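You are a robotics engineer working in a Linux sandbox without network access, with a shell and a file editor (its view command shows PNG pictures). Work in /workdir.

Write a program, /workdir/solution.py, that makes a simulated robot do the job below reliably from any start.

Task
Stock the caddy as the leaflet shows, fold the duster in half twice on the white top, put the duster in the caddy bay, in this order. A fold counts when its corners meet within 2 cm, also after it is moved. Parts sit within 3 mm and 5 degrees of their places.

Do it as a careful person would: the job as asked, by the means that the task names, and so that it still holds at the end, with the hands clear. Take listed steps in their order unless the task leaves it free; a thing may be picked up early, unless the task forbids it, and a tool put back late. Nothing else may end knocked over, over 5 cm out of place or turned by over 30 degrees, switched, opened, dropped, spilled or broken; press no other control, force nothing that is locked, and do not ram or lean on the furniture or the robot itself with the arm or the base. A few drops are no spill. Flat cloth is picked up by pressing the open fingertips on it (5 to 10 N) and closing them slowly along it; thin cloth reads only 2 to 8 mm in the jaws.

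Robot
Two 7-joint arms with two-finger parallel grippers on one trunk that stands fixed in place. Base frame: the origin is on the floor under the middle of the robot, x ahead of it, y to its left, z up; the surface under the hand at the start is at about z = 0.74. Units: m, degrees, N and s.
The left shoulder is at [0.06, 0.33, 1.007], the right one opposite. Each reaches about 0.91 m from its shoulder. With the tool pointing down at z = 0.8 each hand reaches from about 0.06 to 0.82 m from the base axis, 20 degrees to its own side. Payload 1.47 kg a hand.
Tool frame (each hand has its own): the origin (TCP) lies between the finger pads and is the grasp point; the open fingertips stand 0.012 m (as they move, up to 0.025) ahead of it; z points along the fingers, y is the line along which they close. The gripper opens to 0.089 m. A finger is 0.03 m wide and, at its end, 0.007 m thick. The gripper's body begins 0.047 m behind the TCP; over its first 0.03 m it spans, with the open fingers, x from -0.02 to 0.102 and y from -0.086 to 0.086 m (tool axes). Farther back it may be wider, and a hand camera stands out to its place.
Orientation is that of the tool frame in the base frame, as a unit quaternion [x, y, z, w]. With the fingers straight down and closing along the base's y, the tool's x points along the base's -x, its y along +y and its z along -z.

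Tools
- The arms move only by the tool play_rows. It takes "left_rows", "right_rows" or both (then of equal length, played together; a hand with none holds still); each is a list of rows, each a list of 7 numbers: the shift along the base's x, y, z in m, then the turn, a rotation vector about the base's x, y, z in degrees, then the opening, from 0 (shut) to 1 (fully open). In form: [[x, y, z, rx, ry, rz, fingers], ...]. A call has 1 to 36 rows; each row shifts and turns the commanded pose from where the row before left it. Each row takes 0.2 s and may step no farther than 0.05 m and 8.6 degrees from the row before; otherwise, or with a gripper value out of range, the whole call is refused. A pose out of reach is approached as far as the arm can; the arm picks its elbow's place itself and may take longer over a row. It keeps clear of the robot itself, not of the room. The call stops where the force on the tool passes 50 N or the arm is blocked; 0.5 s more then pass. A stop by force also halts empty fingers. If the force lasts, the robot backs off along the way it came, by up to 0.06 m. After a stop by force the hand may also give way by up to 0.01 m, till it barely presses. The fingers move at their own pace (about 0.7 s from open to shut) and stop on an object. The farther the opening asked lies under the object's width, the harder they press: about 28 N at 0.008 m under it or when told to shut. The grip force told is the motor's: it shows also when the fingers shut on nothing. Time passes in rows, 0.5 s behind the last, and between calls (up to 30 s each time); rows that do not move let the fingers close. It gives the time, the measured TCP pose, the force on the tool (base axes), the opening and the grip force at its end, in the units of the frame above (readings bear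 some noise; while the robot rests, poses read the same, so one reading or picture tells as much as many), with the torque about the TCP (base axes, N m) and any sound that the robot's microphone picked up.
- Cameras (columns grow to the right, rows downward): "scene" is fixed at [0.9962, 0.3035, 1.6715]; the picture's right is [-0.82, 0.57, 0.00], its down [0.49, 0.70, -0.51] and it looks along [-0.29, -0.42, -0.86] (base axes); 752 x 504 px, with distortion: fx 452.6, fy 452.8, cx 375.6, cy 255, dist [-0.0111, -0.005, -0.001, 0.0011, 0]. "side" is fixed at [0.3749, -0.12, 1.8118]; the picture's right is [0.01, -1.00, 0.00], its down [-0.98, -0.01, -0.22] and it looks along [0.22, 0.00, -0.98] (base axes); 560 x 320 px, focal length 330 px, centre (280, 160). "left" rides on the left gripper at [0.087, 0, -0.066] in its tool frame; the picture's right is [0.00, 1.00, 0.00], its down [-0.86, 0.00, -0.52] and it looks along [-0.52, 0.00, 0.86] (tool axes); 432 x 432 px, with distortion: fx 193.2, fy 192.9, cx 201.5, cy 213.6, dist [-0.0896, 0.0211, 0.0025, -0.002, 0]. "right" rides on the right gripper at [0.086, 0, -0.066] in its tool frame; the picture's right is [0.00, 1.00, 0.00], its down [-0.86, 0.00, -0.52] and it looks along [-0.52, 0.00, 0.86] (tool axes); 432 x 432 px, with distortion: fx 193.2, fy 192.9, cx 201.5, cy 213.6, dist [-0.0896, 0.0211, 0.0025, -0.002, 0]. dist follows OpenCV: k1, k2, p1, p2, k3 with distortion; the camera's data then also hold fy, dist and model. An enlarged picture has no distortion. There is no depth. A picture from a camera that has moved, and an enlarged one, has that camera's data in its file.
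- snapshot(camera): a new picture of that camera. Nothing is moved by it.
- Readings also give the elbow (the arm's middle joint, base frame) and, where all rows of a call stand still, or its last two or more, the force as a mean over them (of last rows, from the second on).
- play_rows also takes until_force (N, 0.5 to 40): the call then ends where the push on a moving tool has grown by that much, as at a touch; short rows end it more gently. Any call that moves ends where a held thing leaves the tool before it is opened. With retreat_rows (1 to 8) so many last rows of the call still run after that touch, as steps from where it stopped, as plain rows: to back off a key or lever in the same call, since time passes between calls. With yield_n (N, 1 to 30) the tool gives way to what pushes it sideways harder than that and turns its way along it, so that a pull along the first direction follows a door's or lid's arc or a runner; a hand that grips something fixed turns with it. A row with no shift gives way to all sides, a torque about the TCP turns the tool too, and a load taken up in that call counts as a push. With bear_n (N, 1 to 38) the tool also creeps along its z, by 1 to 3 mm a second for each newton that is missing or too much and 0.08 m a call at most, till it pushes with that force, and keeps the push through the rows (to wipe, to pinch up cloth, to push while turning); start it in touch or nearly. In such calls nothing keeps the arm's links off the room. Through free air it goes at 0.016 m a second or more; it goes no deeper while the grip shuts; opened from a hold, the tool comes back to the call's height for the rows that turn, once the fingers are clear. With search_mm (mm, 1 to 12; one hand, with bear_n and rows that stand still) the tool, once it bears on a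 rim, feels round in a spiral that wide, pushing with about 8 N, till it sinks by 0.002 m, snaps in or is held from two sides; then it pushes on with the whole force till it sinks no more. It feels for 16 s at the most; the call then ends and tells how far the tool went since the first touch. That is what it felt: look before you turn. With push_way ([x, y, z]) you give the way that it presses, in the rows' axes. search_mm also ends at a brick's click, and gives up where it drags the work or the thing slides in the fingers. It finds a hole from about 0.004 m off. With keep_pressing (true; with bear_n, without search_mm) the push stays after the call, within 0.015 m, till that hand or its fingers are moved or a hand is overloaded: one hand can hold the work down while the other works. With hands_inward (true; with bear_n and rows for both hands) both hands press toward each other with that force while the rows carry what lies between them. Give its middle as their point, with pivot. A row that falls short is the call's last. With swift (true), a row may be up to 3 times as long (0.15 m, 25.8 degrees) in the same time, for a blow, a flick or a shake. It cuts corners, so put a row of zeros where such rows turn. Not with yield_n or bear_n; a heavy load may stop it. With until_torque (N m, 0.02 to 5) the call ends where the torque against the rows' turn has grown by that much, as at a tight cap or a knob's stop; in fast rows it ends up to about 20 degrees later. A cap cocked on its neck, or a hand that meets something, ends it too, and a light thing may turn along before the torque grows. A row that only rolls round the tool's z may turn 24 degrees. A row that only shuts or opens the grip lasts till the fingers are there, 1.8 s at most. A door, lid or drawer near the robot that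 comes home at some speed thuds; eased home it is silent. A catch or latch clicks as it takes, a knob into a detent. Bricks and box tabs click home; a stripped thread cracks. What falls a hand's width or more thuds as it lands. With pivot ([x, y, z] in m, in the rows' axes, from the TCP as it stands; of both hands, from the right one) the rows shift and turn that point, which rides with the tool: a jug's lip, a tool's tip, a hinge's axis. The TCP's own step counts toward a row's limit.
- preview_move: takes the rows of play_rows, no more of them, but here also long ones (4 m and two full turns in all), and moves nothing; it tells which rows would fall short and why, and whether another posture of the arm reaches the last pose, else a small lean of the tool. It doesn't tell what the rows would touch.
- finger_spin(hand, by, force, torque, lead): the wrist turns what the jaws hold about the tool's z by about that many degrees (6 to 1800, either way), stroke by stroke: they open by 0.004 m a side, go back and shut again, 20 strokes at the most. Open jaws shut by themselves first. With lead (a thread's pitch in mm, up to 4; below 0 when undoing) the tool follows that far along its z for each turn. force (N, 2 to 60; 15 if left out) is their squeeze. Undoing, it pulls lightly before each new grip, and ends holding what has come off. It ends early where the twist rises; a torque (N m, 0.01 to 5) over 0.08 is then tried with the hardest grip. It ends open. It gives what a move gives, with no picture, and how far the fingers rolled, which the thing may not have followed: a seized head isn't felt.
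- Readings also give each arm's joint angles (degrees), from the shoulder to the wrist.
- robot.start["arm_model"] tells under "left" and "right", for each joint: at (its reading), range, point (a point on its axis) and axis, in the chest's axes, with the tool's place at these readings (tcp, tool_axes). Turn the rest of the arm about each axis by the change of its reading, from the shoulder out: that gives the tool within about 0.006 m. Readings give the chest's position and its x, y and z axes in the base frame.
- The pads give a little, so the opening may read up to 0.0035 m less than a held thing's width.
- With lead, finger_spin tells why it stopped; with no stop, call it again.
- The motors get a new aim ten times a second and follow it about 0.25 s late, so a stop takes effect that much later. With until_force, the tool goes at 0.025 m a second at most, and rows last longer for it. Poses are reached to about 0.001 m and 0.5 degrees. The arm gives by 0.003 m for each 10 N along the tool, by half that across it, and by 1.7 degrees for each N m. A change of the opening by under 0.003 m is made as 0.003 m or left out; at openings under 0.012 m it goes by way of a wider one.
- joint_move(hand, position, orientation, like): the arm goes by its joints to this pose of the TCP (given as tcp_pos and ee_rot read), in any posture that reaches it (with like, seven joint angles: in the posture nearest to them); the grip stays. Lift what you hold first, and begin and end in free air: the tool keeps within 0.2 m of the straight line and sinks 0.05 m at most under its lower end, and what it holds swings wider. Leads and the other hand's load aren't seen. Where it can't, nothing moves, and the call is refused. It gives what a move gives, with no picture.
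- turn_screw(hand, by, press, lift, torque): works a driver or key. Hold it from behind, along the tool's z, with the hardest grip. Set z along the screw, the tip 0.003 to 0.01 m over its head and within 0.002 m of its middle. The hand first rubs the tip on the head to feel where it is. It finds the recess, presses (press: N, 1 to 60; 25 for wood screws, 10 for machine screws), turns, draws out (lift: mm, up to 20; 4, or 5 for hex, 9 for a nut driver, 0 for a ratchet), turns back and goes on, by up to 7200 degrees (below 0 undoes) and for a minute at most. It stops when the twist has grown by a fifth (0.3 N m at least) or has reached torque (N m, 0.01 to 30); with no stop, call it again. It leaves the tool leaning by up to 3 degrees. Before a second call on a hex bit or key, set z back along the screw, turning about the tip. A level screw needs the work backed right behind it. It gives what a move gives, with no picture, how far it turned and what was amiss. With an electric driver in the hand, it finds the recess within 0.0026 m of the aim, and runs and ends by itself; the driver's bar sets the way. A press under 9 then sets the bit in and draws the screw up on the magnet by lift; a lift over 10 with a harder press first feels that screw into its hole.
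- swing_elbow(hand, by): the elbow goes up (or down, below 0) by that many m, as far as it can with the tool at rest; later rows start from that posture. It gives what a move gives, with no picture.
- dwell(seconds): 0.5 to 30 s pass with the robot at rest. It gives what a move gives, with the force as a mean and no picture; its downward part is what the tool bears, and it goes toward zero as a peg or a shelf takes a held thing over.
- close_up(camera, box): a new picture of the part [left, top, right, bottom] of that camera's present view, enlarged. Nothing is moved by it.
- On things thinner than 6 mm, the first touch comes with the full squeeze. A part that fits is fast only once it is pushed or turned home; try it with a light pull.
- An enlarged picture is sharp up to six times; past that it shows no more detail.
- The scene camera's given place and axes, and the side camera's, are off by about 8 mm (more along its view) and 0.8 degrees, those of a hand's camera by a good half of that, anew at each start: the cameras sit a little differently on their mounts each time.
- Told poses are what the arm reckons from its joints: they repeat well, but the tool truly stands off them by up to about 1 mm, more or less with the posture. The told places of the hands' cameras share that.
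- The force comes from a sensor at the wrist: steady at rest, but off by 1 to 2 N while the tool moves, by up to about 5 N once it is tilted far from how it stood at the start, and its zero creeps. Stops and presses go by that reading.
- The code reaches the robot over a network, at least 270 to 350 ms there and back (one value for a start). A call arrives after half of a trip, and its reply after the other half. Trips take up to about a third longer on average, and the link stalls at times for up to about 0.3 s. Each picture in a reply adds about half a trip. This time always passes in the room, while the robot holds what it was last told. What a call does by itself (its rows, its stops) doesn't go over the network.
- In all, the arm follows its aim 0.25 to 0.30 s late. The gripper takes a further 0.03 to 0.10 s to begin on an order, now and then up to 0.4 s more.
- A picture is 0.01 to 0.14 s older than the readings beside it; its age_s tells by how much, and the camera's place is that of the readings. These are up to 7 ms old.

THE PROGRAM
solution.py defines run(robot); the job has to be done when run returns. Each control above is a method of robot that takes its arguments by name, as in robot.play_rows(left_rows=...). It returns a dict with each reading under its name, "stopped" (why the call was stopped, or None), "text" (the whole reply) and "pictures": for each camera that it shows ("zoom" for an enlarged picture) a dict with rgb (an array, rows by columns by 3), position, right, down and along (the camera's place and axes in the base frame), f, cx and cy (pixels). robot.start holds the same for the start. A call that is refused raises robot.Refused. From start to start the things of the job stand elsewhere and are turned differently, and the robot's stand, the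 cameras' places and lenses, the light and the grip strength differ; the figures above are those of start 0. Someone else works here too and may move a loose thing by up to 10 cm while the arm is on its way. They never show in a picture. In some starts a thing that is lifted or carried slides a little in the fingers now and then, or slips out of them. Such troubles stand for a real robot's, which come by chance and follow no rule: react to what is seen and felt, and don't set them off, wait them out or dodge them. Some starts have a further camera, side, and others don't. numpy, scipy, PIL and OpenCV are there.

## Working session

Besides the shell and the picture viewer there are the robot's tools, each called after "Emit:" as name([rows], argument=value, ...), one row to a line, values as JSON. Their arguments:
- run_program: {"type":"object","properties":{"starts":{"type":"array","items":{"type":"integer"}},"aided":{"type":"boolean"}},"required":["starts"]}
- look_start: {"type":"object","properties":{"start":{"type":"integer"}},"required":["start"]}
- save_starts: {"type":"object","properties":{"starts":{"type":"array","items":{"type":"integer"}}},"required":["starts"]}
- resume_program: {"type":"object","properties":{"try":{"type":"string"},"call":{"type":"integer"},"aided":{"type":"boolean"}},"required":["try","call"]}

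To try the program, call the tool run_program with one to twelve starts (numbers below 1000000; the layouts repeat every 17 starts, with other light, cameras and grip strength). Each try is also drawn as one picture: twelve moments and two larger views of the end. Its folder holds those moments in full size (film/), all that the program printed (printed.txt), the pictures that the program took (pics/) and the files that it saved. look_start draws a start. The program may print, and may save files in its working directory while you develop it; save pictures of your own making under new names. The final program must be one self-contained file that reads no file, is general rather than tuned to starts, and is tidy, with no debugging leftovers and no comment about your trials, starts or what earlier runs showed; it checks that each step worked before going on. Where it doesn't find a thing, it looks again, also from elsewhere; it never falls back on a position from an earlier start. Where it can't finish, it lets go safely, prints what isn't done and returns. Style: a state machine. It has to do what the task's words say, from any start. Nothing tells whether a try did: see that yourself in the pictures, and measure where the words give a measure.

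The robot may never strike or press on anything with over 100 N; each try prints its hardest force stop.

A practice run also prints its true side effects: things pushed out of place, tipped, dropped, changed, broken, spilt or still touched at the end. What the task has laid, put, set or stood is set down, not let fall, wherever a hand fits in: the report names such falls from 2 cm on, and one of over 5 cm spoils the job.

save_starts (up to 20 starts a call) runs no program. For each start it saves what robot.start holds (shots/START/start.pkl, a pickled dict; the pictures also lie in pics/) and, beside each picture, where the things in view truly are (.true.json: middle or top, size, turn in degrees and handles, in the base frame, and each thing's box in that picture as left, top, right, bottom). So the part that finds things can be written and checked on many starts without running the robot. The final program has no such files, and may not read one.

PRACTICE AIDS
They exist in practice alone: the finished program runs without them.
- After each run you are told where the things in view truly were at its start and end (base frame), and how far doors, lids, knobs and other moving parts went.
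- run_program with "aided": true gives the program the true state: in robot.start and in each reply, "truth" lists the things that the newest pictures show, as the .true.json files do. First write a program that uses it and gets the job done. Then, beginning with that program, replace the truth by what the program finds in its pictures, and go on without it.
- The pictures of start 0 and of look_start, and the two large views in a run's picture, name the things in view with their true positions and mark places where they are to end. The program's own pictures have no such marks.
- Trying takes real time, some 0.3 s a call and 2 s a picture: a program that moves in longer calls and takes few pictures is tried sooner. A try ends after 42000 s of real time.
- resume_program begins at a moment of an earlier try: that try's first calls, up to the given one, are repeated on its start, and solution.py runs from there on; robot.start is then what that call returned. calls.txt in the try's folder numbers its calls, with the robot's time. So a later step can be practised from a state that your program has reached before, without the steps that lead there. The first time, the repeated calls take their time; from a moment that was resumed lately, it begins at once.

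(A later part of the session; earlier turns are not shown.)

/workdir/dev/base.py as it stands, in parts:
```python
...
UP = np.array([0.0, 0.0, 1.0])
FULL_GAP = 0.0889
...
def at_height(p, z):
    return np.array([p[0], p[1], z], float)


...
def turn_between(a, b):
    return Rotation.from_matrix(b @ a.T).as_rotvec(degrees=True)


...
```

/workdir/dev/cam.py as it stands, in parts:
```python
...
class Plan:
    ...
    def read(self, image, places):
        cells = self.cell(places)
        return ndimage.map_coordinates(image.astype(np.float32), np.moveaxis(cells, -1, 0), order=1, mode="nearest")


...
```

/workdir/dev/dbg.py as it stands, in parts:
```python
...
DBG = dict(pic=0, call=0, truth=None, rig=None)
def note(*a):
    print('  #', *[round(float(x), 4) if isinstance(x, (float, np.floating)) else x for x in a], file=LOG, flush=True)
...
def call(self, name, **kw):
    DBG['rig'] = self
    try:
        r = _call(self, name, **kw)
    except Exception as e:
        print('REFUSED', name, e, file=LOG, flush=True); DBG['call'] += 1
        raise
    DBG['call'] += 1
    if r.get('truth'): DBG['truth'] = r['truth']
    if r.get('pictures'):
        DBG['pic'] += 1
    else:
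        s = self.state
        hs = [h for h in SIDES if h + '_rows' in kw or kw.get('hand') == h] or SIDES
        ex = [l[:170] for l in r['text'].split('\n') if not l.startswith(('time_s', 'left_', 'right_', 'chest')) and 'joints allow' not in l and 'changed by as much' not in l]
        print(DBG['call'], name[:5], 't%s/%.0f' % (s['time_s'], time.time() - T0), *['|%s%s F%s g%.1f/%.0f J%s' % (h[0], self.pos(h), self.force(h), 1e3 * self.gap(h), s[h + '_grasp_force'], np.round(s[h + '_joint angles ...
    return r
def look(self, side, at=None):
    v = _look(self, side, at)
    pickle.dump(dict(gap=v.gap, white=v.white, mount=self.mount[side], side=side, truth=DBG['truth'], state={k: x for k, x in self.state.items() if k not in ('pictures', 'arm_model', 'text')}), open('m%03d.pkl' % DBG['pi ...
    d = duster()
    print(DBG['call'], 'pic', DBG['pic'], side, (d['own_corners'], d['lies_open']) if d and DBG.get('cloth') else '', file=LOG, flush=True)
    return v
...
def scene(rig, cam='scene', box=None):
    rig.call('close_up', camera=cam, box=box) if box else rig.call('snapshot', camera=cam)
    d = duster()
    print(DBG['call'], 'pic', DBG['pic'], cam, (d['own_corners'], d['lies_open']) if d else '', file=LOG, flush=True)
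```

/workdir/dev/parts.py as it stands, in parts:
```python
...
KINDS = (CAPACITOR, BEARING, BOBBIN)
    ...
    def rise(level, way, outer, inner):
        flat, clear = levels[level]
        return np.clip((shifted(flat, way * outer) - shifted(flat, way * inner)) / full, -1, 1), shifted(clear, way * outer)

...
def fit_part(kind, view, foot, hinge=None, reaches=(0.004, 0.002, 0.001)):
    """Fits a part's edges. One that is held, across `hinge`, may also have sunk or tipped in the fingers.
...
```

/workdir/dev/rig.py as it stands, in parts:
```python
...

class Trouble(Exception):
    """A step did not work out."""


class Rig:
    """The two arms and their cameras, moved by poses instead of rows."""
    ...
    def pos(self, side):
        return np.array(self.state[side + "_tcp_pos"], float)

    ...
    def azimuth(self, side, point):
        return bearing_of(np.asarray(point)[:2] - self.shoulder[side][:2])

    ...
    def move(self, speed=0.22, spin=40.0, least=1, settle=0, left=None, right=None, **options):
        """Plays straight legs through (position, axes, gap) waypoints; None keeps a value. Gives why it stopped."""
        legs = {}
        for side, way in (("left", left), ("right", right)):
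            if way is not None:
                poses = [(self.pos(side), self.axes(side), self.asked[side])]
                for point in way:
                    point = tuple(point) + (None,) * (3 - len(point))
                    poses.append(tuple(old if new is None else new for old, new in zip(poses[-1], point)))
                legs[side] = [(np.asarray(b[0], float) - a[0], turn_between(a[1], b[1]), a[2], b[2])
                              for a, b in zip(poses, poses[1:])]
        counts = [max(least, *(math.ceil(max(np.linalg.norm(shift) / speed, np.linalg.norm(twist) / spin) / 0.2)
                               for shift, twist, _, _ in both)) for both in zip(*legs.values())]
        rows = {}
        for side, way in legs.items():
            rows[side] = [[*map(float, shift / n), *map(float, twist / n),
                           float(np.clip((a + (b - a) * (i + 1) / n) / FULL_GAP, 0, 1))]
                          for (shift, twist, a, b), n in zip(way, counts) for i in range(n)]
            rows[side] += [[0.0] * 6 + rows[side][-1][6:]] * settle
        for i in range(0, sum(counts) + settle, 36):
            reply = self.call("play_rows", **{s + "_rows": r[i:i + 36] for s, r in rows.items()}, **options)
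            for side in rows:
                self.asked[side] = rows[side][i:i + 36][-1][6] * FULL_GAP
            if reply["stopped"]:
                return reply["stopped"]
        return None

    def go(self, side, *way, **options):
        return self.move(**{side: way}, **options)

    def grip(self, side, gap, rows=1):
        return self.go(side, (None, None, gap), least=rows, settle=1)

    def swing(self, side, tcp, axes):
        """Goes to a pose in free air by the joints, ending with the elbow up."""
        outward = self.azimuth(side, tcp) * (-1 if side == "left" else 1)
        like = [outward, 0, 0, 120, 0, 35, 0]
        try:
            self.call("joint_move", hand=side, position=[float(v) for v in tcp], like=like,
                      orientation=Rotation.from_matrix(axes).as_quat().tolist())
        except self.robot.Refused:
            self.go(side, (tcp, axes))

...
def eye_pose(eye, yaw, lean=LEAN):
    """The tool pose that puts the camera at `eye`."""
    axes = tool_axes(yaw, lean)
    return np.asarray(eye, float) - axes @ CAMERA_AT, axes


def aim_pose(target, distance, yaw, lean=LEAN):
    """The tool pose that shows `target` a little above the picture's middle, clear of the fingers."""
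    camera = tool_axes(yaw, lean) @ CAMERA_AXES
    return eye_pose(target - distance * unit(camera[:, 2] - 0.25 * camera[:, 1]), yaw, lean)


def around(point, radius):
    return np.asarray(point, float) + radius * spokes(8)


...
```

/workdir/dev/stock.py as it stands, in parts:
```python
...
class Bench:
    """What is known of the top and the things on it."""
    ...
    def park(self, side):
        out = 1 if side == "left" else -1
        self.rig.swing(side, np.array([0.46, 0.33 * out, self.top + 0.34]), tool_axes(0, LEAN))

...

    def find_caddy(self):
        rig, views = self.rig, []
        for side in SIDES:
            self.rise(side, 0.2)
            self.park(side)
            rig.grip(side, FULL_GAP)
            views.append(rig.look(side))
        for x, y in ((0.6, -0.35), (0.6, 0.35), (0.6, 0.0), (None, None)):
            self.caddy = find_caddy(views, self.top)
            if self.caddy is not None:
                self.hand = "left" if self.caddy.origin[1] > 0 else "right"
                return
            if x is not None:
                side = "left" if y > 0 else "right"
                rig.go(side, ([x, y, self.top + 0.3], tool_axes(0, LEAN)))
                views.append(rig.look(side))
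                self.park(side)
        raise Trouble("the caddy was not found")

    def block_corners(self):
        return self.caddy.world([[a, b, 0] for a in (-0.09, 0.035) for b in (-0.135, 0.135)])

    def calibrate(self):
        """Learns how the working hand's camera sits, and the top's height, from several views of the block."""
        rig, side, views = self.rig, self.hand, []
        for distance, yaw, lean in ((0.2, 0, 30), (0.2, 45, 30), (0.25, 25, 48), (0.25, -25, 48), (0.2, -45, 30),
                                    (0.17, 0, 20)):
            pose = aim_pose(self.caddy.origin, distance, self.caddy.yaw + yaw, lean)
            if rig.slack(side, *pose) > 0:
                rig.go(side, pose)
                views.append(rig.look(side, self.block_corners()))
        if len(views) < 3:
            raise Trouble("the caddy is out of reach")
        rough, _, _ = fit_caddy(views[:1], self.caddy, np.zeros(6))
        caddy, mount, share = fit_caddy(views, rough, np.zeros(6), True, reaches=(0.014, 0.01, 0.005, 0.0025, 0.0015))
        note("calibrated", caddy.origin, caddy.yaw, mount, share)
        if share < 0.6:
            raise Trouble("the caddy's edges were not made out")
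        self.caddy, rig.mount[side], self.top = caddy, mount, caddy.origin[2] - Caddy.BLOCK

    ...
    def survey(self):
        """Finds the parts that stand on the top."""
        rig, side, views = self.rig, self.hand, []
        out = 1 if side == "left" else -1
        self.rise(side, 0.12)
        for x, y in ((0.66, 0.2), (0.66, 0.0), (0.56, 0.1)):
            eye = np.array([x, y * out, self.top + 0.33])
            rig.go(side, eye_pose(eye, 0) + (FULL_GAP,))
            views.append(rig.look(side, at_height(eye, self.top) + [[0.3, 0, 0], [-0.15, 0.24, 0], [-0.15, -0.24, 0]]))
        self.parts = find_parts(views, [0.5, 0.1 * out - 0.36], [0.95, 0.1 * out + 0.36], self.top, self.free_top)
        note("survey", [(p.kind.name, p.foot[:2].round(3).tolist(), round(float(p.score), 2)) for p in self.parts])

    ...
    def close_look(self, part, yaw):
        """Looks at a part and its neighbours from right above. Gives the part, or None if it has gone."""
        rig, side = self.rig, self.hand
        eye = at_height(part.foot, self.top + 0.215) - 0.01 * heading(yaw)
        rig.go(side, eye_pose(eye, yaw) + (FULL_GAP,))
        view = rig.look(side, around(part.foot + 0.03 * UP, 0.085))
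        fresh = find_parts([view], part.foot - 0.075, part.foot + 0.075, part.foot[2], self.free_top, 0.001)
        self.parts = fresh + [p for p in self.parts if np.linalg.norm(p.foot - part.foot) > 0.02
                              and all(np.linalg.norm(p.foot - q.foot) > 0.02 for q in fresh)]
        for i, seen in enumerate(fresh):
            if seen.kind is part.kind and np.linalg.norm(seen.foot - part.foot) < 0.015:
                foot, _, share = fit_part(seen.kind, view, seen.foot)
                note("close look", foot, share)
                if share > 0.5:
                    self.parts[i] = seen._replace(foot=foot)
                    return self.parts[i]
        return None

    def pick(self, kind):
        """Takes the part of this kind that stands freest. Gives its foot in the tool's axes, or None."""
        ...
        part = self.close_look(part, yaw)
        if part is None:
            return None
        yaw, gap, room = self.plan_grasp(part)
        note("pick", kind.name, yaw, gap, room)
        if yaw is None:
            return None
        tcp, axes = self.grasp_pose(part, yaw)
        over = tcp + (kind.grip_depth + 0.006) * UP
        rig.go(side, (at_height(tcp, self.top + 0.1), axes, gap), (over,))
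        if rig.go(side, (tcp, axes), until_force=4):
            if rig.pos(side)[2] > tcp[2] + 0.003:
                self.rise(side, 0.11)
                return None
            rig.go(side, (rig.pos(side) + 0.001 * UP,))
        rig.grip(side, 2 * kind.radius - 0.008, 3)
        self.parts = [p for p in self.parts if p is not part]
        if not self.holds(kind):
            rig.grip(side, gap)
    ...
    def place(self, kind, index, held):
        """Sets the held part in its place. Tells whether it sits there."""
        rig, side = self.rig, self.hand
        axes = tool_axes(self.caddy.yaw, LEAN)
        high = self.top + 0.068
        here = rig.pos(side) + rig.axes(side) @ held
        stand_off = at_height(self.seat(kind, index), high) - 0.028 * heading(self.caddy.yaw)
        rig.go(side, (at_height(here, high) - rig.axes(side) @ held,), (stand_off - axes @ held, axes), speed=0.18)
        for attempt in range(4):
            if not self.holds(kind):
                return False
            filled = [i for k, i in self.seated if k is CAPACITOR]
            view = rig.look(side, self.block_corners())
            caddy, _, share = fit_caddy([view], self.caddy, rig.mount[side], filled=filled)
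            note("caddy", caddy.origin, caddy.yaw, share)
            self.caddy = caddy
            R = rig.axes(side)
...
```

Emit:
run_program(starts=[6])

```text
start 6: the program ran to its end; ended at 859 s after 610 calls; force stops 0; side effects: none; picture: runs/006_start6/film.png
truly, at the start (base frame, m): spare capacitor middle [0.542, -0.207, 0.766], turned -85.0 degrees; spare capacitor middle [0.588, -0.213, 0.766], turned -94.0 degrees; spare capacitor middle [0.668, -0.069, 0.766], turned -91.0 degrees; spare capacitor middle [0.686, 0.042, 0.766], turned -109.0 degrees; spare capacitor middle [0.692, -0.143, 0.766], turned -90.0 degrees; spare bearing middle [0.584, -0.136, 0.745], turned -94.0 degrees; spare bearing middle [0.642, -0.127, 0.745], turned -71.0 degrees; spare bearing middle [0.702, -0.014, 0.745], turned -74.0 degrees; rubber bobbin middle [0.587, -0.027, 0.753], turned -70.0 degrees; rubber bobbin middle [0.656, -0.2, 0.753], turned -76.0 degrees; duster middle [0.671, 0.211, 0.761], its own corners [[0.72, 0.25, 0.741], [0.786, 0.159, 0.742], [0.646, 0.246, 0.792], [0.588, 0.315, 0.744]], 22% lying open; white top top [0.845, -0.065, 0.74], turned -90.0 degrees; caddy bay top [0.649, -0.375, 0.746], turned -90.0 degrees
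truly, at the end (base frame, m): spare capacitor middle [0.93, -0.175, 0.754], turned 179.0 degrees; spare capacitor middle [0.588, -0.213, 0.766], turned -94.0 degrees; spare capacitor middle [0.755, -0.187, 0.766], turned -103.0 degrees; spare capacitor middle [0.686, 0.042, 0.766], turned -109.0 degrees; spare capacitor middle [0.692, -0.143, 0.766], turned -90.0 degrees; spare bearing middle [0.774, -0.274, 0.777], turned -55.0 degrees; spare bearing middle [0.784, -0.3, 0.78], turned -52.0 degrees; spare bearing middle [0.702, -0.014, 0.745], turned -74.0 degrees; rubber bobbin middle [0.786, -0.397, 0.784], turned -99.0 degrees; rubber bobbin middle [0.736, -0.402, 0.761], turned -94.0 degrees; duster middle [0.671, 0.211, 0.761], its own corners [[0.72, 0.25, 0.741], [0.786, 0.159, 0.742], [0.646, 0.246, 0.792], [0.588, 0.315, 0.744]], 22% lying open; white top top [0.845, -0.065, 0.74], turned -90.0 degrees; caddy bay top [0.649, -0.375, 0.746], turned -90.0 degrees; wooden caddy middle [0.71, -0.375, 0.769], turned -90.0 degrees
```

```bash
cd /workdir; d=$(ls -d runs/* | tail -1); echo $d; head -48 $d/log.txt | cut -c1-260; grep -E "left|held|RETRY|FAILED|caddy" $d/log.txt | grep '#' | cut -c1-100
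```

```text
runs/006_start6
1 joint t3.9/2 |l[0.4598 0.3305 1.08  ] F[ 0.9 -0.1 -0.2] g88.9/0 J[-1, -38, 1, 144, 1, 45, -1]  
2 play_ t5.2/3 |l[0.46   0.3303 1.08  ] F[0.9 0.  0. ] g88.9/0 J[-1, -38, 1, 144, 1, 45, -1]  
3 pic 1 left 
4 joint t9.5/6 |r[ 0.46   -0.3303  1.0795] F[-0.7  0.7  0.2] g88.9/0 J[1, -38, -1, 143, 0, 45, 0]  
5 play_ t10.8/6 |r[ 0.46   -0.3302  1.0797] F[-0.6  0.7  0.1] g88.9/0 J[1, -38, -1, 143, 0, 45, 0]  
6 pic 2 right 
7 play_ t15.3/10 |r[ 0.7704 -0.3715  0.8628] F[-0.8  0.8  0. ] g88.9/0 J[-2, 37, -2, 95, 7, 18, -9]  
8 pic 3 right 
9 play_ t17.9/12 |r[ 0.796  -0.4323  0.8629] F[-1.5  0.6 -0.7] g88.9/0 J[-29, 54, 25, 66, 8, 48, -66]  
10 pic 4 right 
11 play_ t20.2/14 |r[ 0.732  -0.4303  0.8745] F[-1.9  1.2 -0.4] g88.9/0 J[-52, 41, 48, 108, 32, 6, -78]  
12 pic 5 right 
13 play_ t23.2/16 |r[ 0.7331 -0.3137  0.8753] F[-0.7  1.7  1.1] g88.9/0 J[12, 43, 8, 86, 104, -35, -79]  
14 pic 6 right 
15 play_ t25.2/17 |r[ 0.7598 -0.3142  0.8694] F[-0.2  0.8  0.9] g88.9/0 J[6, 68, 24, 36, 119, -58, -111]  ['right hand out of reach, approached as far as the arm can: row 2 (row 2: the arm is stretched; short by 0.004 m and 2.0 degrees)']
16 pic 7 right 
17 play_ t27.0/18 |r[ 0.7634 -0.3209  0.8655] F[-0.5  0.9  0.3] g88.9/0 J[5, 72, 28, 26, 123, -60, -124]  ['right hand out of reach, approached as far as the arm can: row 1 (row 1: the arm is stretched; short by 0.004 m and 2.0 degrees)']
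18 pic 8 right 
  # calibrated [ 0.8563 -0.3742  0.7685] 0.4675 [-0.0031  0.0031  0.0004  0.4037  0.2602  0.093 ] 0.9963
19 play_ t29.8/20 |r[ 0.6179 -0.2017  0.9699] F[-0.9  0.4 -0.5] g88.9/0 J[-10, 29, 42, 86, 138, -50, -134]  
20 pic 9 right 
21 play_ t33.0/22 |r[0.6188 0.0006 0.9716] F[-0.8  1.1  0.3] g88.9/0 J[30, 62, 42, 28, 121, -76, -130]  
22 pic 10 right 
23 play_ t36.2/24 |r[ 0.5172 -0.0987  0.9692] F[-0.8  1.  -0.1] g88.9/0 J[6, 19, 40, 100, 137, -49, -113]  
24 pic 11 right 
  # survey [('capacitor', [0.542, -0.208], 1.0), ('capacitor', [0.666, -0.068], 1.0), ('capacitor', [0.684, 0.041], 1.0), ('capacitor', [0.692, -0.143], 1.0), ('bearing', [0.584, -0.136], 1.0), ('bobbin', [0.586, -0.028], 1.0), ('bobbin', [0.656, -0.2], 1.0), 
25 play_ t39.5/27 |r[ 0.4899 -0.2165  0.855 ] F[-1.1  0.9 -0.2] g88.9/0 J[-7, 8, 35, 132, 132, -18, -120]  
26 pic 12 right 
  # close look [ 0.5414 -0.207   0.7405] 1.0
  # pick capacitor 9.3493 0.0386 0.0094
27 play_ t42.3/29 |r[ 0.5401 -0.2084  0.8264] F[-1.1  0.7  0. ] g38.5/0 J[2, 18, 25, 125, 119, -17, -109]  
28 play_ t43.9/30 |r[ 0.5399 -0.2076  0.8181] F[-1.   0.5 -0.2] g38.5/0 J[8, 18, 20, 127, 115, -15, -103] TOUCH 
29 play_ t45.2/31 |r[ 0.539  -0.2083  0.8506] F[-0.9  1.1 -0.2] g38.5/0 J[-9, 17, 37, 122, 126, -22, -118]  
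  # RETRY
30 play_ t46.2/32 |r[ 0.5387 -0.2083  0.8606] F[-0.9  1.  -0.1] g38.5/0 J[-12, 17, 40, 121, 129, -23, -122]  
31 play_ t48.1/33 |r[ 0.6184 -0.2     0.9698] F[-0.8  0.9 -0.1] g88.9/0 J[-12, 31, 48, 86, 133, -51, -131]  
32 pic 13 right 
33 play_ t51.3/35 |r[0.6181 0.0001 0.9702] F[-0.9  0.8 -0.4] g88.9/0 J[27, 59, 43, 35, 120, -74, -127]  
34 pic 14 right 
35 play_ t54.4/37 |r[ 0.5177 -0.0991  0.97  ] F[-0.9  0.8  0. ] g88.9/0 J[3, 19, 44, 101, 135, -50, -112]  
36 pic 15 right 
  # survey [('capacitor', [0.55, -0.178], 1.0), ('capacitor', [0.666, -0.068], 1.0), ('capacitor', [0.684, 0.041], 1.0), ('capacitor', [0.692, -0.143], 1.0), ('bearing', [0.584, -0.136], 1.0), ('bobbin', [0.586, -0.028], 1.0), ('bobbin', [0.656, -0.2], 1.0), (
37 play_ t58.3/40 |r[ 0.4986 -0.1713  0.8556] F[-0.7  1.1  0.2] g88.9/0 J[9, 17, 32, 126, 116, -34, -81]  
38 pic 16 right 
  # close look [ 0.5496 -0.1775  0.7405] 1.0
  # pick capacitor -7.6809 0.0386 0.0067
39 play_ t60.7/41 |r[ 0.5472 -0.1769  0.827 ] F[-0.7  1.1  0.1] g39.2/0 J[8, 27, 29, 117, 111, -34, -82]  
40 play_ t62.6/42 |r[ 0.5458 -0.1766  0.799 ] F[-0.8  0.9  0.5] g39.2/0 J[12, 29, 25, 121, 102, -31, -72]  
  # RETRY
  # caddy [ 0.8573 -0.3745  0.7685] 0.5016 0.8679
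  # held [-0.9081 -0.5814  0.8767] [ 0.0391 -0.0008  0.9992] 0.871
  # left 32.0928 [-0.9  1.2 -0.3]
  # caddy [ 0.8573 -0.3744  0.7685] 0.4646 0.8608
  # held [ 0.8531  0.0814 -1.0666] [ 0.0153 -0.0004  0.9999] 0.8065
  # left 31.2367 [-1.1  1.   0. ]
  # caddy [ 0.8574 -0.3746  0.7685] 0.4792 0.8577
  # held [-0.2185 -0.3188 -0.7735] [ 0.0085 -0.0002  1.    ] 0.871
  # left 30.5537 [-1.1  1.2  0.3]
  # caddy [ 0.8573 -0.3744  0.7685] 0.472 0.8659
  # held [-0.0676  0.0485 -0.4248] [ 0.0082 -0.0002  1.    ] 0.8387
  # left 29.8288 [-1.2  1.1  0. ]
  # PLACE FAILED
  # RETRY
  # caddy [ 0.8582 -0.3747  0.7685] 0.5082 1.0
  # held [ 0.6277 -1.4253 -0.0982] [-0.0018 -0.0005  1.    ] 0.9697
  # left 29.4302 [-1.2  1.2 -0.7]
  # caddy [ 0.858  -0.3748  0.7685] 0.4744 0.9915
  # held [-0.9591  0.1663 -0.6001] [-0.004  -0.0011  1.    ] 0.9375
  # left -1.464 [-1.2  1.  -0.7]
  # RETRY
  # RETRY
  # RETRY
  # RETRY
  # RETRY
  # RETRY
  # RETRY
  # RETRY
  # RETRY
  # RETRY
  # RETRY
  # RETRY
  # caddy [ 0.8571 -0.3745  0.7685] 0.4905 0.8692
  # held [-1.0667 -0.5253 -0.1965] [ 0.0296 -0.0007  0.9996] 1.0349
  # left 11.8855 [-0.3  1.4 -0.2]
  # caddy [ 0.8572 -0.3746  0.7685] 0.4751 0.8511
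  # held [ 0.15   -0.3703 -0.1208] [ 0.03   -0.0007  0.9995] 1.0233
  # left 7.4719 [-0.3  1.1 -0.2]
  # caddy [ 0.857  -0.3743  0.7685] 0.4743 0.8989
  # held [-0.0323  0.1881  0.0272] [ 0.0399 -0.001   0.9992] 1.0233
  # left 7.3001 [-0.4  1.3 -0.4]
  # caddy [ 0.8571 -0.3743  0.7685] 0.4745 0.9111
  # held [0.1824 0.0591 0.1616] [ 0.0414 -0.0009  0.9991] 1.0116
  # left 7.0644 [-0.8  1.3 -0.6]
  # PLACE FAILED
  # RETRY
  # caddy [ 0.8573 -0.3746  0.7685] 0.5091 0.8972
  # held [-0.6869 -0.5562 -0.0885] [0.0405 0.0005 0.9992] 1.0341
  # left 18.5203 [-0.5  1.3  0.2]
  # caddy [ 0.8571 -0.3746  0.7685] 0.4579 0.8586
  # held [ 0.0628 -0.1277  0.1683] [0.0482 0.0005 0.9988] 1.0341
  # left 17.2888 [-0.8  1.3 -0.6]
  # caddy [ 0.857  -0.3744  0.7685] 0.4938 0.883
  # held [-0.0194  0.3462  1.4047] [0.0754 0.0009 0.9972] 1.023
  # left 18.4935 [-0.7  1.4 -0.2]
  # caddy [ 0.8571 -0.3746  0.7685] 0.492 0.867
  # held [ 0.0985 -0.1149 -0.0208] [0.0789 0.0008 0.9969] 1.0345
  # left 18.1728 [-0.6  1.4 -0.4]
  # PLACE FAILED
  # RETRY
  # RETRY
  # RETRY
  # RETRY
  # RETRY
  # RETRY
  # RETRY
  # RETRY
  # caddy [ 0.8563 -0.3742  0.7685] 0.4957 0.9718
  # held [-0.1279 -0.8566 -1.3191] [-0.0088 -0.0002  1.    ] 0.8485
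  # left 6.471 [-0.3  1.   0.1]
  # caddy [ 0.8562 -0.3742  0.7685] 0.5091 0.9758
  # held [-1.0815 -0.426  -1.5407] [0.0009 0.     1.    ] 0.7273
  # left 5.0326 [ 0.   1.1 -0.5]
  # caddy [ 0.8562 -0.3743  0.7685] 0.4874 0.9798
  # held [-0.3448  0.078  -0.8643] [-0.0065 -0.0002  1.    ] 0.7576
  # left 4.268 [-0.1  1.1  0.3]
  # caddy [ 0.8563 -0.374   0.7685] 0.5135 0.9637
  # held [ 0.0517  0.0696 -0.367 ] [-0.0144 -0.0004  0.9999] 0.7879
  # left 3.9017 [-0.3  1.   0.6]
  # PLACE FAILED
  # RETRY
  # caddy [ 0.8562 -0.3741  0.7685] 0.4979 0.9637
  # held [-1.144  -0.8416 -1.8577] [0.0259 0.0006 0.9997] 0.8485
  # left 27.647 [-0.4  1.   0.6]
  # caddy [ 0.8562 -0.3742  0.7685] 0.5439 0.9758
  # held [-0.4636 -0.8305 -0.6608] [0.0095 0.0002 1.    ] 0.8485
  # left 25.5828 [-0.4  0.9  0.2]
  # caddy [ 0.8563 -0.3741  0.7685] 0.5198 0.9718
  # held [-0.3225  0.6797 -0.0202] [0.0064 0.0002 1.    ] 0.8182
  # left 25.363 [-0.5  0.7 -0.3]
  # caddy [ 0.8562 -0.3739  0.7685] 0.549 0.9758
  # held [1.796  0.5212 3.5221] [-0.0489 -0.0011  0.9988] 0.8485
  # left 27.3898 [-0.3  1.2 -0.4]
  # PLACE FAILED
  # RETRY
  # RETRY
  # RETRY
  # RETRY
  # RETRY
```

```bash
cd /workdir; d=runs/006_start6; sed -n '49,53p' $d/log.txt | cut -c1-200; n=$(grep -n "# caddy" $d/log.txt | head -1 | cut -d: -f1); sed -n "$((n-10)),$((n+16))p" $d/log.txt | cut -c1-200; grep -c "out of reach" $d/log.txt; grep -v '#' $d/log.txt | grep -o "\['.*" | sed 's/[0-9.]\+/N/g' | sort | uniq -c | sort -rn | head -8; dev/show 4 330 006:12,16,20,21
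```

```text
41 play_ t64.7/44 |r[ 0.5456 -0.1765  0.7991] F[-0.8  0.9  0.2] g26.6/27 J[12, 29, 25, 121, 102, -31, -72]  
42 play_ t67.5/46 |r[ 0.7531 -0.2527  0.867 ] F[-1.   0.7 -0.3] g26.6/27 J[0, 72, 50, 27, 120, -62, -155]  ['right hand out of reach, approached as far as the arm can: row 9 (row 9: the arm is stretch
43 pic 17 right 
  # caddy [ 0.8573 -0.3745  0.7685] 0.5016 0.8679
44 pic 18 right 
  # survey [('capacitor', [0.55, -0.178], 1.0), ('capacitor', [0.666, -0.068], 1.0), ('capacitor', [0.684, 0.041], 1.0), ('capacitor', [0.692, -0.143], 1.0), ('bearing', [0.584, -0.136], 1.0), ('bobbi
37 play_ t58.3/40 |r[ 0.4986 -0.1713  0.8556] F[-0.7  1.1  0.2] g88.9/0 J[9, 17, 32, 126, 116, -34, -81]  
38 pic 16 right 
  # close look [ 0.5496 -0.1775  0.7405] 1.0
  # pick capacitor -7.6809 0.0386 0.0067
39 play_ t60.7/41 |r[ 0.5472 -0.1769  0.827 ] F[-0.7  1.1  0.1] g39.2/0 J[8, 27, 29, 117, 111, -34, -82]  
40 play_ t62.6/42 |r[ 0.5458 -0.1766  0.799 ] F[-0.8  0.9  0.5] g39.2/0 J[12, 29, 25, 121, 102, -31, -72]  
41 play_ t64.7/44 |r[ 0.5456 -0.1765  0.7991] F[-0.8  0.9  0.2] g26.6/27 J[12, 29, 25, 121, 102, -31, -72]  
42 play_ t67.5/46 |r[ 0.7531 -0.2527  0.867 ] F[-1.   0.7 -0.3] g26.6/27 J[0, 72, 50, 27, 120, -62, -155]  ['right hand out of reach, approached as far as the arm can: row 9 (row 9: the arm is stretch
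43 pic 17 right 
  # caddy [ 0.8573 -0.3745  0.7685] 0.5016 0.8679
44 pic 18 right 
  # held [-0.9081 -0.5814  0.8767] [ 0.0391 -0.0008  0.9992] 0.871
45 play_ t69.7/49 |r[ 0.7534 -0.2526  0.8676] F[-0.8  0.9 -0.3] g26.6/28 J[0, 72, 50, 27, 121, -62, -155]  ['right hand out of reach, approached as far as the arm can: row 1 (row 1: the arm is stretch
  # miss [ 99.6716 -25.362   -0.    ]
46 play_ t70.8/49 |r[ 0.7534 -0.2526  0.8676] F[-0.7  1.  -0.3] g26.6/27 J[0, 72, 50, 27, 121, -62, -155]  ['right hand out of reach, approached as far as the arm can: row 1 (row 1: the arm is stretch
  # miss [ 99.6716 -25.362   -0.    ]
47 play_ t71.8/50 |r[ 0.7534 -0.2526  0.8676] F[-0.7  0.9 -0.4] g26.6/27 J[0, 72, 50, 27, 121, -62, -155]  ['right hand out of reach, approached as far as the arm can: row 1 (row 1: the arm is stretch
  # miss [ 99.6716 -25.362   -0.    ]
48 play_ t72.9/51 |r[ 0.7534 -0.2526  0.8676] F[-0.8  0.9 -0.3] g26.6/27 J[0, 72, 50, 27, 121, -62, -155]  ['right hand out of reach, approached as far as the arm can: row 1 (row 1: the arm is stretch
  # miss [ 99.6716 -25.362   -0.    ]
49 play_ t74.0/52 |r[ 0.7534 -0.2526  0.8676] F[-0.8  0.9 -0.4] g26.6/27 J[0, 72, 50, 27, 121, -62, -155]  ['right hand out of reach, approached as far as the arm can: row 1 (row 1: the arm is stretch
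50 play_ t76.1/54 |r[ 0.7525 -0.2527  0.8363] F[-0.9  1.2 -0.3] g26.6/27 J[-5, 70, 51, 42, 116, -56, -146]  
  # left 32.0928 [-0.9  1.2 -0.3]
51 play_ t77.4/55 |r[ 0.7581 -0.2543  0.8384] F[-0.8  1.  -0.2] g26.6/27 J[-1, 76, 56, 28, 114, -61, -153]  ['right hand out of reach, approached as far as the arm can: row 1 (row 1: the arm is stretc
52 pic 19 right 
  # caddy [ 0.8573 -0.3744  0.7685] 0.4646 0.8608
200
    195 ['right hand out of reach, approached as far as the arm can: row N (row N: the arm is stretched; short by N m and N degrees)']
      5 ['right hand out of reach, approached as far as the arm can: row N (row N: joint N at its end (N is at the shoulder); short by N m and N degrees)']
```

View /workdir/v/a.png

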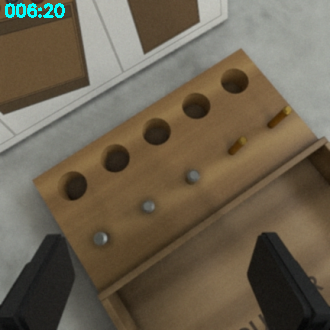

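```bash
cd /workdir/dev; python3 - <<'E'
s=open('rig.py').read()
s=s.replace('''                legs[side] = [''','''                goals[side] = poses[-1]
                legs[side] = [''').replace("        legs = {}\n","        legs, goals = {}, {}\n")
s=s.replace('''                return reply["stopped"]
        return None
''','''                return reply["stopped"]
        for side, (tcp, axes, _) in goals.items():
            off = np.linalg.norm(self.pos(side) - tcp), np.linalg.norm(turn_between(self.axes(side), axes))
            if "bear_n" not in options and (off[0] > 0.005 or off[1] > 2.5):
                return SHORT
        return None
''')
s=s.replace('''        """Goes to a pose in free air by the joints, ending with the elbow up."""
        outward = self.azimuth(side, tcp) * (-1 if side == "left" else 1)
        like = [outward, 0, 0, 120, 0, 35, 0]
''','''        """Goes to a pose in free air by the joints, ending with the elbow up and a little outward."""
        inward = self.azimuth(side, tcp) * (-1 if side == "left" else 1)
        like = [inward + 35, 15, -40, 115, 25, 45, -15]
''')
s=s.replace('''    def look(self''','''    def flipped(self, side):
        """Whether the wrist has bent over backward, which shortens the arm's reach."""
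        joints = self.state[side + "_joint angles"]
        return joints[5] < 0 or abs(joints[4]) > 140

    def travel(self, side, tcp, axes, gap=None, safe=0.0, **options):
        """A straight move through free air; an awkward posture is first mended at the height `safe`."""
        if not self.flipped(side) and not self.go(side, (tcp, axes, gap), **options) and not self.flipped(side):
            return
        here = self.pos(side)
        self.go(side, (at_height(here, max(here[2], safe)),))
        self.swing(side, at_height(tcp, max(tcp[2], safe)), axes)
        if self.go(side, (tcp, axes, gap), **options):
            raise Trouble("a pose was not reached")

    def look(self''')
s=s.replace('class Trouble','SHORT = "fell short"\n\n\nclass Trouble')
open('rig.py','w').write(s)

s=open('stock.py').read()
s=s.replace('''    def find_caddy(self):''','''    def travel(self, tcp, axes, gap=None, **options):
        self.rig.travel(self.hand, tcp, axes, gap, self.top + 0.19, **options)

    def find_caddy(self):''')
s=s.replace('''((0.2, 0, 30), (0.2, 45, 30), (0.25, 25, 48), (0.25, -25, 48), (0.2, -45, 30),
                                    (0.17, 0, 20)):''','''((0.2, 0, 30), (0.2, 45, 30), (0.23, 50, 48), (0.18, 0, 18), (0.2, -45, 30),
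                                    (0.23, -50, 48)):''')
s=s.replace("                rig.go(side, pose)\n","                self.travel(*pose)\n")
s=s.replace("rig.go(side, eye_pose(eye, 0) + (FULL_GAP,))","self.travel(*eye_pose(eye, 0), FULL_GAP)")
s=s.replace("rig.go(side, eye_pose(eye, yaw) + (FULL_GAP,))","self.travel(*eye_pose(eye, yaw), FULL_GAP)")
s=s.replace('''        over = tcp + (kind.grip_depth + 0.006) * UP
        rig.go(side, (at_height(tcp, self.top + 0.1), axes, gap), (over,))
''','''        tallest = max(p.foot[2] + p.kind.height for p in self.parts)
        over = tcp + (tallest - part.foot[2] - kind.height + kind.grip_depth + 0.005) * UP
        rig.go(side, (at_height(tcp, self.top + 0.1), axes, gap), (over,))
        view = rig.look(side, np.vstack([around(part.foot, 0.024), around(part.foot + kind.height * UP, 0.024)]))
        foot, _, share = fit_part(kind, view, part.foot)
        note("last look", (foot - part.foot) * 1000, share)
        if share < 0.6 or np.linalg.norm(foot - part.foot) > 0.003:
            self.rise(side, 0.11)
            return None
''')
s=s.replace('''        rig.go(side, (at_height(here, high) - rig.axes(side) @ held,), (stand_off - axes @ held, axes), speed=0.18)
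''','''        rig.go(side, (at_height(here, high) - rig.axes(side) @ held,), speed=0.15)
        self.travel(stand_off - axes @ held, axes, speed=0.18)
''')
open('stock.py','w').write(s)
s=open('dbg.py').read()
s=s.replace("DBG['pic'] += 1","DBG['pic'] = DBG['call']").replace("print(DBG['call'], 'pic', DBG['pic'], side,","if DBG.get('cloth'): print(DBG['call'], 'pic', side,").replace("'pic', DBG['pic'], cam","'pic', cam")
open('dbg.py','w').write(s)
E
cat > e4.py <<'E'
def run(robot):
    rig = Rig(robot)
    b = Bench(rig)
    b.find_caddy(); b.calibrate(); b.survey()
    fails = 0
    for kind in KINDS:
        for index in kind.seats:
            while True:
                held = b.pick(kind)
                if held is not None:
                    if b.place(kind, index, held):
                        b.seated.add((kind, index)); break
                    note('PLACE FAILED'); scene(rig); b.rise('right', 0.14); rig.grip('right', FULL_GAP); rig.look('right')
                fails += 1
                if fails > 3: return
                note('RETRY'); b.survey()
    rig.go('right', aim_pose(b.caddy.origin, 0.2, 0)); rig.look('right', b.block_corners())
    b.park('right')
E
./mk base.py cam.py caddy.py parts.py rig.py stock.py dbg.py e4.py
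```

```text
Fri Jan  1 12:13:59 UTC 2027
```

Emit:
run_program(starts=[6,3])

```text
start 6: the program ran to its end; ended at 285 s after 201 calls; force stops 0; side effects: none; picture: runs/007_start6/film.png
truly, at the start (base frame, m): spare capacitor middle [0.542, -0.207, 0.766], turned -85.0 degrees; spare capacitor middle [0.588, -0.213, 0.766], turned -94.0 degrees; spare capacitor middle [0.668, -0.069, 0.766], turned -91.0 degrees; spare capacitor middle [0.686, 0.042, 0.766], turned -109.0 degrees; spare capacitor middle [0.692, -0.143, 0.766], turned -90.0 degrees; spare bearing middle [0.584, -0.136, 0.745], turned -94.0 degrees; spare bearing middle [0.642, -0.127, 0.745], turned -71.0 degrees; spare bearing middle [0.702, -0.014, 0.745], turned -74.0 degrees; rubber bobbin middle [0.587, -0.027, 0.753], turned -70.0 degrees; rubber bobbin middle [0.656, -0.2, 0.753], turned -76.0 degrees; duster middle [0.671, 0.211, 0.761], its own corners [[0.72, 0.25, 0.741], [0.786, 0.159, 0.742], [0.646, 0.246, 0.792], [0.588, 0.315, 0.744]], 22% lying open; white top top [0.845, -0.065, 0.74], turned -90.0 degrees; caddy bay top [0.649, -0.375, 0.746], turned -90.0 degrees
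truly, at the end (base frame, m): spare capacitor middle [0.857, -0.279, 0.772], turned -94.0 degrees; spare capacitor middle [0.857, -0.327, 0.772], turned -111.0 degrees; spare capacitor middle [0.857, -0.375, 0.772], turned -117.0 degrees; spare capacitor middle [0.857, -0.423, 0.772], turned -125.0 degrees; spare capacitor middle [0.795, -0.453, 0.781], turned -96.0 degrees; spare bearing middle [0.584, -0.136, 0.745], turned -94.0 degrees; spare bearing middle [0.642, -0.127, 0.745], turned -71.0 degrees; spare bearing middle [0.702, -0.014, 0.745], turned -74.0 degrees; rubber bobbin middle [0.587, -0.027, 0.753], turned -70.0 degrees; rubber bobbin middle [0.656, -0.2, 0.753], turned -76.0 degrees; duster middle [0.671, 0.211, 0.761], its own corners [[0.72, 0.25, 0.741], [0.786, 0.159, 0.742], [0.646, 0.246, 0.792], [0.588, 0.315, 0.744]], 22% lying open; white top top [0.845, -0.065, 0.74], turned -90.0 degrees; caddy bay top [0.649, -0.375, 0.746], turned -90.0 degrees; wooden caddy middle [0.71, -0.375, 0.769], turned -90.0 degrees

start 3: the program ran to its end; ended at 241 s after 158 calls; force stops 0; side effects: none; picture: runs/007_start3/film.png
truly, at the start (base frame, m): spare capacitor middle [0.548, -0.193, 0.766], turned -87.0 degrees; spare capacitor middle [0.653, -0.166, 0.766], turned -114.0 degrees; spare capacitor middle [0.678, 0.064, 0.766], turned -128.0 degrees; spare capacitor middle [0.766, -0.102, 0.766], turned -54.0 degrees; spare capacitor middle [0.764, -0.191, 0.766], turned -120.0 degrees; spare bearing middle [0.706, -0.071, 0.745], turned -85.0 degrees; spare bearing middle [0.596, -0.124, 0.745], turned -72.0 degrees; spare bearing middle [0.54, -0.128, 0.745], turned -92.0 degrees; rubber bobbin middle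 [0.624, -0.019, 0.753], turned -110.0 degrees; rubber bobbin middle [0.822, -0.156, 0.753], turned -71.0 degrees; duster middle [0.671, 0.211, 0.761], its own corners [[0.72, 0.25, 0.741], [0.786, 0.159, 0.742], [0.646, 0.246, 0.792], [0.588, 0.315, 0.744]], 22% lying open; white top top [0.845, -0.065, 0.74], turned -90.0 degrees; caddy bay top [0.649, -0.375, 0.746], turned -90.0 degrees
truly, at the end (base frame, m): spare capacitor middle [0.857, -0.279, 0.772], turned -94.0 degrees; spare capacitor middle [0.857, -0.327, 0.772], turned -120.0 degrees; spare capacitor middle [0.857, -0.375, 0.772], turned -147.0 degrees; spare capacitor middle [0.827, -0.472, 0.794], turned -64.0 degrees; spare capacitor middle [0.857, -0.423, 0.772], turned -127.0 degrees; spare bearing middle [0.706, -0.071, 0.745], turned -85.0 degrees; spare bearing middle [0.596, -0.124, 0.745], turned -72.0 degrees; spare bearing middle [0.54, -0.128, 0.745], turned -92.0 degrees; rubber bobbin middle [0.624, -0.019, 0.753], turned -110.0 degrees; rubber bobbin middle [0.822, -0.156, 0.753], turned -71.0 degrees; duster middle [0.671, 0.211, 0.761], its own corners [[0.72, 0.25, 0.741], [0.786, 0.159, 0.742], [0.646, 0.246, 0.792], [0.588, 0.315, 0.744]], 22% lying open; white top top [0.845, -0.065, 0.74], turned -90.0 degrees; caddy bay top [0.649, -0.375, 0.746], turned -90.0 degrees; wooden caddy middle [0.71, -0.375, 0.769], turned -90.0 degrees
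```

```bash
cd /workdir; for d in runs/007*; do echo $d; grep -E "# (left|RETRY|PLACE|held|last)|joint|reach|stopped" $d/log.txt | cut -c1-90 | tr -s ' ' | head -50; done
```

```text
runs/007_start3
1 joint t3.9/2 |l[0.4592 0.3296 1.0796] F[ 1.4 0. -0.8] g88.9/0 J[-4, -39, 4, 144, 4, 45
4 joint t9.7/6 |r[ 0.4601 -0.3302 1.0796] F[-0.5 0.2 1.1] g88.9/0 J[8, -38, -6, 143, -7
 # last look [ 0.2004 0.5263 -0. ] 0.8542
 # held [-0.4276 0.3042 -1.8867] [-0.0028 0. 1. ] 1.0
 # left -1.4899 [-3. 0. 4.1]
 # last look [ 0.7169 0.0478 -0. ] 0.7708
 # held [ 0.4408 0.1654 -0.3919] [0.0084 0. 1. ] 1.0
 # left -0.2053 [-0.8 0. 1.2]
 # last look [ 0.2424 0.208 -0. ] 0.7708
 # held [-0.6966 -0.2193 -0.5726] [ 0.0099 -0.0002 1. ] 0.9677
 # left -0.4755 [-0.7 0.3 1.2]
 # last look [ 0.236 0.0368 -0. ] 0.75
 # held [ 0.5369 -1.0861 0.4728] [ 0.0121 -0.0001 0.9999] 1.0
 # left 0.384 [-0.7 0.3 1.4]
 # last look [ 0.2791 0.5598 -0. ] 0.8125
 # held [-0.2388 0.0866 -0.7698] [ 0.0089 -0.0001 1. ] 0.9355
 # left 21.1394 [-0.4 0.2 1.4]
 # held [ 0.0933 -0.0082 -0.9123] [ 0.0075 -0. 1. ] 0.9677
 # left 20.2463 [-0.5 0.5 1.6]
 # held [-0.7281 0.1878 -1.1558] [ 0.0156 -0. 0.9999] 0.9677
 # left 19.1459 [-0.5 0.3 1.3]
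 # held [ 1.2256 0.4222 -0.2156] [-0.0099 0. 1. ] 0.9375
 # left 18.7636 [-0.3 0.2 1.4]
 # PLACE FAILED
 # RETRY
 # RETRY
 # RETRY
runs/007_start6
1 joint t4.0/2 |l[0.4604 0.3303 1.0803] F[0.9 0. 0. ] g88.9/0 J[6, -38, -5, 143, -5, 45, 
4 joint t9.7/6 |r[ 0.4599 -0.33 1.0801] F[-0.7 0.6 0. ] g88.9/0 J[6, -38, -5, 143, -6
 # last look [ 0.192 -0.6922 -0. ] 0.7083
 # held [-0.3067 -0.8018 -1.1927] [-0.004 -0. 1. ] 0.9375
 # left -1.2081 [-1.1 1. 0.2]
46 joint t72.8/59 |r[ 0.5343 -0.2201 0.9302] F[-1.1 0.9 -0.3] g88.9/0 J[17, -8, -5, 145,
 # last look [ 0.177 -0.6463 -0. ] 0.6458
 # held [ 0.1172 -0.7498 -0.5154] [0.0078 0.0001 1. ] 1.0
 # left 20.3731 [-0.9 1.2 -0.4]
 # held [-1.042 -0.191 -1.5843] [0.0169 0. 0.9999] 1.0
 # left 19.7997 [-1.3 1.2 0.5]
 # held [ 0.7707 -0.2648 -0.8074] [0.0033 0. 1. ] 0.9688
 # left -3.0015 [-1. 1.2 0.5]
 # last look [ 0.1748 -0.4609 -0. ] 0.7083
 # held [ 0.3758 -0.6512 0.4382] [0.0064 0.0001 1. ] 0.9688
 # left -1.1511 [-1.8 1.1 2.9]
 # last look [ 0.4871 -0.4311 -0. ] 0.7292
 # held [-0.4254 -2.5919 -1.0434] [-0.0026 -0. 1. ] 1.0
 # left 20.5733 [-1.2 0.8 0.8]
 # held [-0.4921 0.7268 -0.8837] [0.0026 0. 1. ] 0.9688
 # left 19.0648 [-1. 1.2 -0.4]
 # held [ 1.1126 1.2504 -0.0508] [-0.0018 -0. 1. ] 1.0
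 # left -2.2627 [-0.9 1.2 0.3]
 # RETRY
 # last look [ 0.4051 -0.308 -0. ] 0.7083
 # held [ 0.7744 -1.0235 -0.8568] [-0.0035 -0. 1. ] 0.9688
 # left 20.7079 [-0.8 1.3 -0.7]
 # held [ 0.1658 0.2187 -0.3362] [0.006 0.0001 1. ] 1.0
 # left 19.787 [-1.4 0.7 -0.4]
 # held [-0.5722 0.0031 -0.7037] [0.0045 0. 1. ] 1.0
 # left 19.0985 [-1. 0.8 -0.4]
 # held [-0.2397 -0.0193 -0.581 ] [0.0074 0.0001 1. ] 0.9688
 # left 18.7063 [-1.4 0.7 -0.3]
 # PLACE FAILED
 # RETRY
 # RETRY
```

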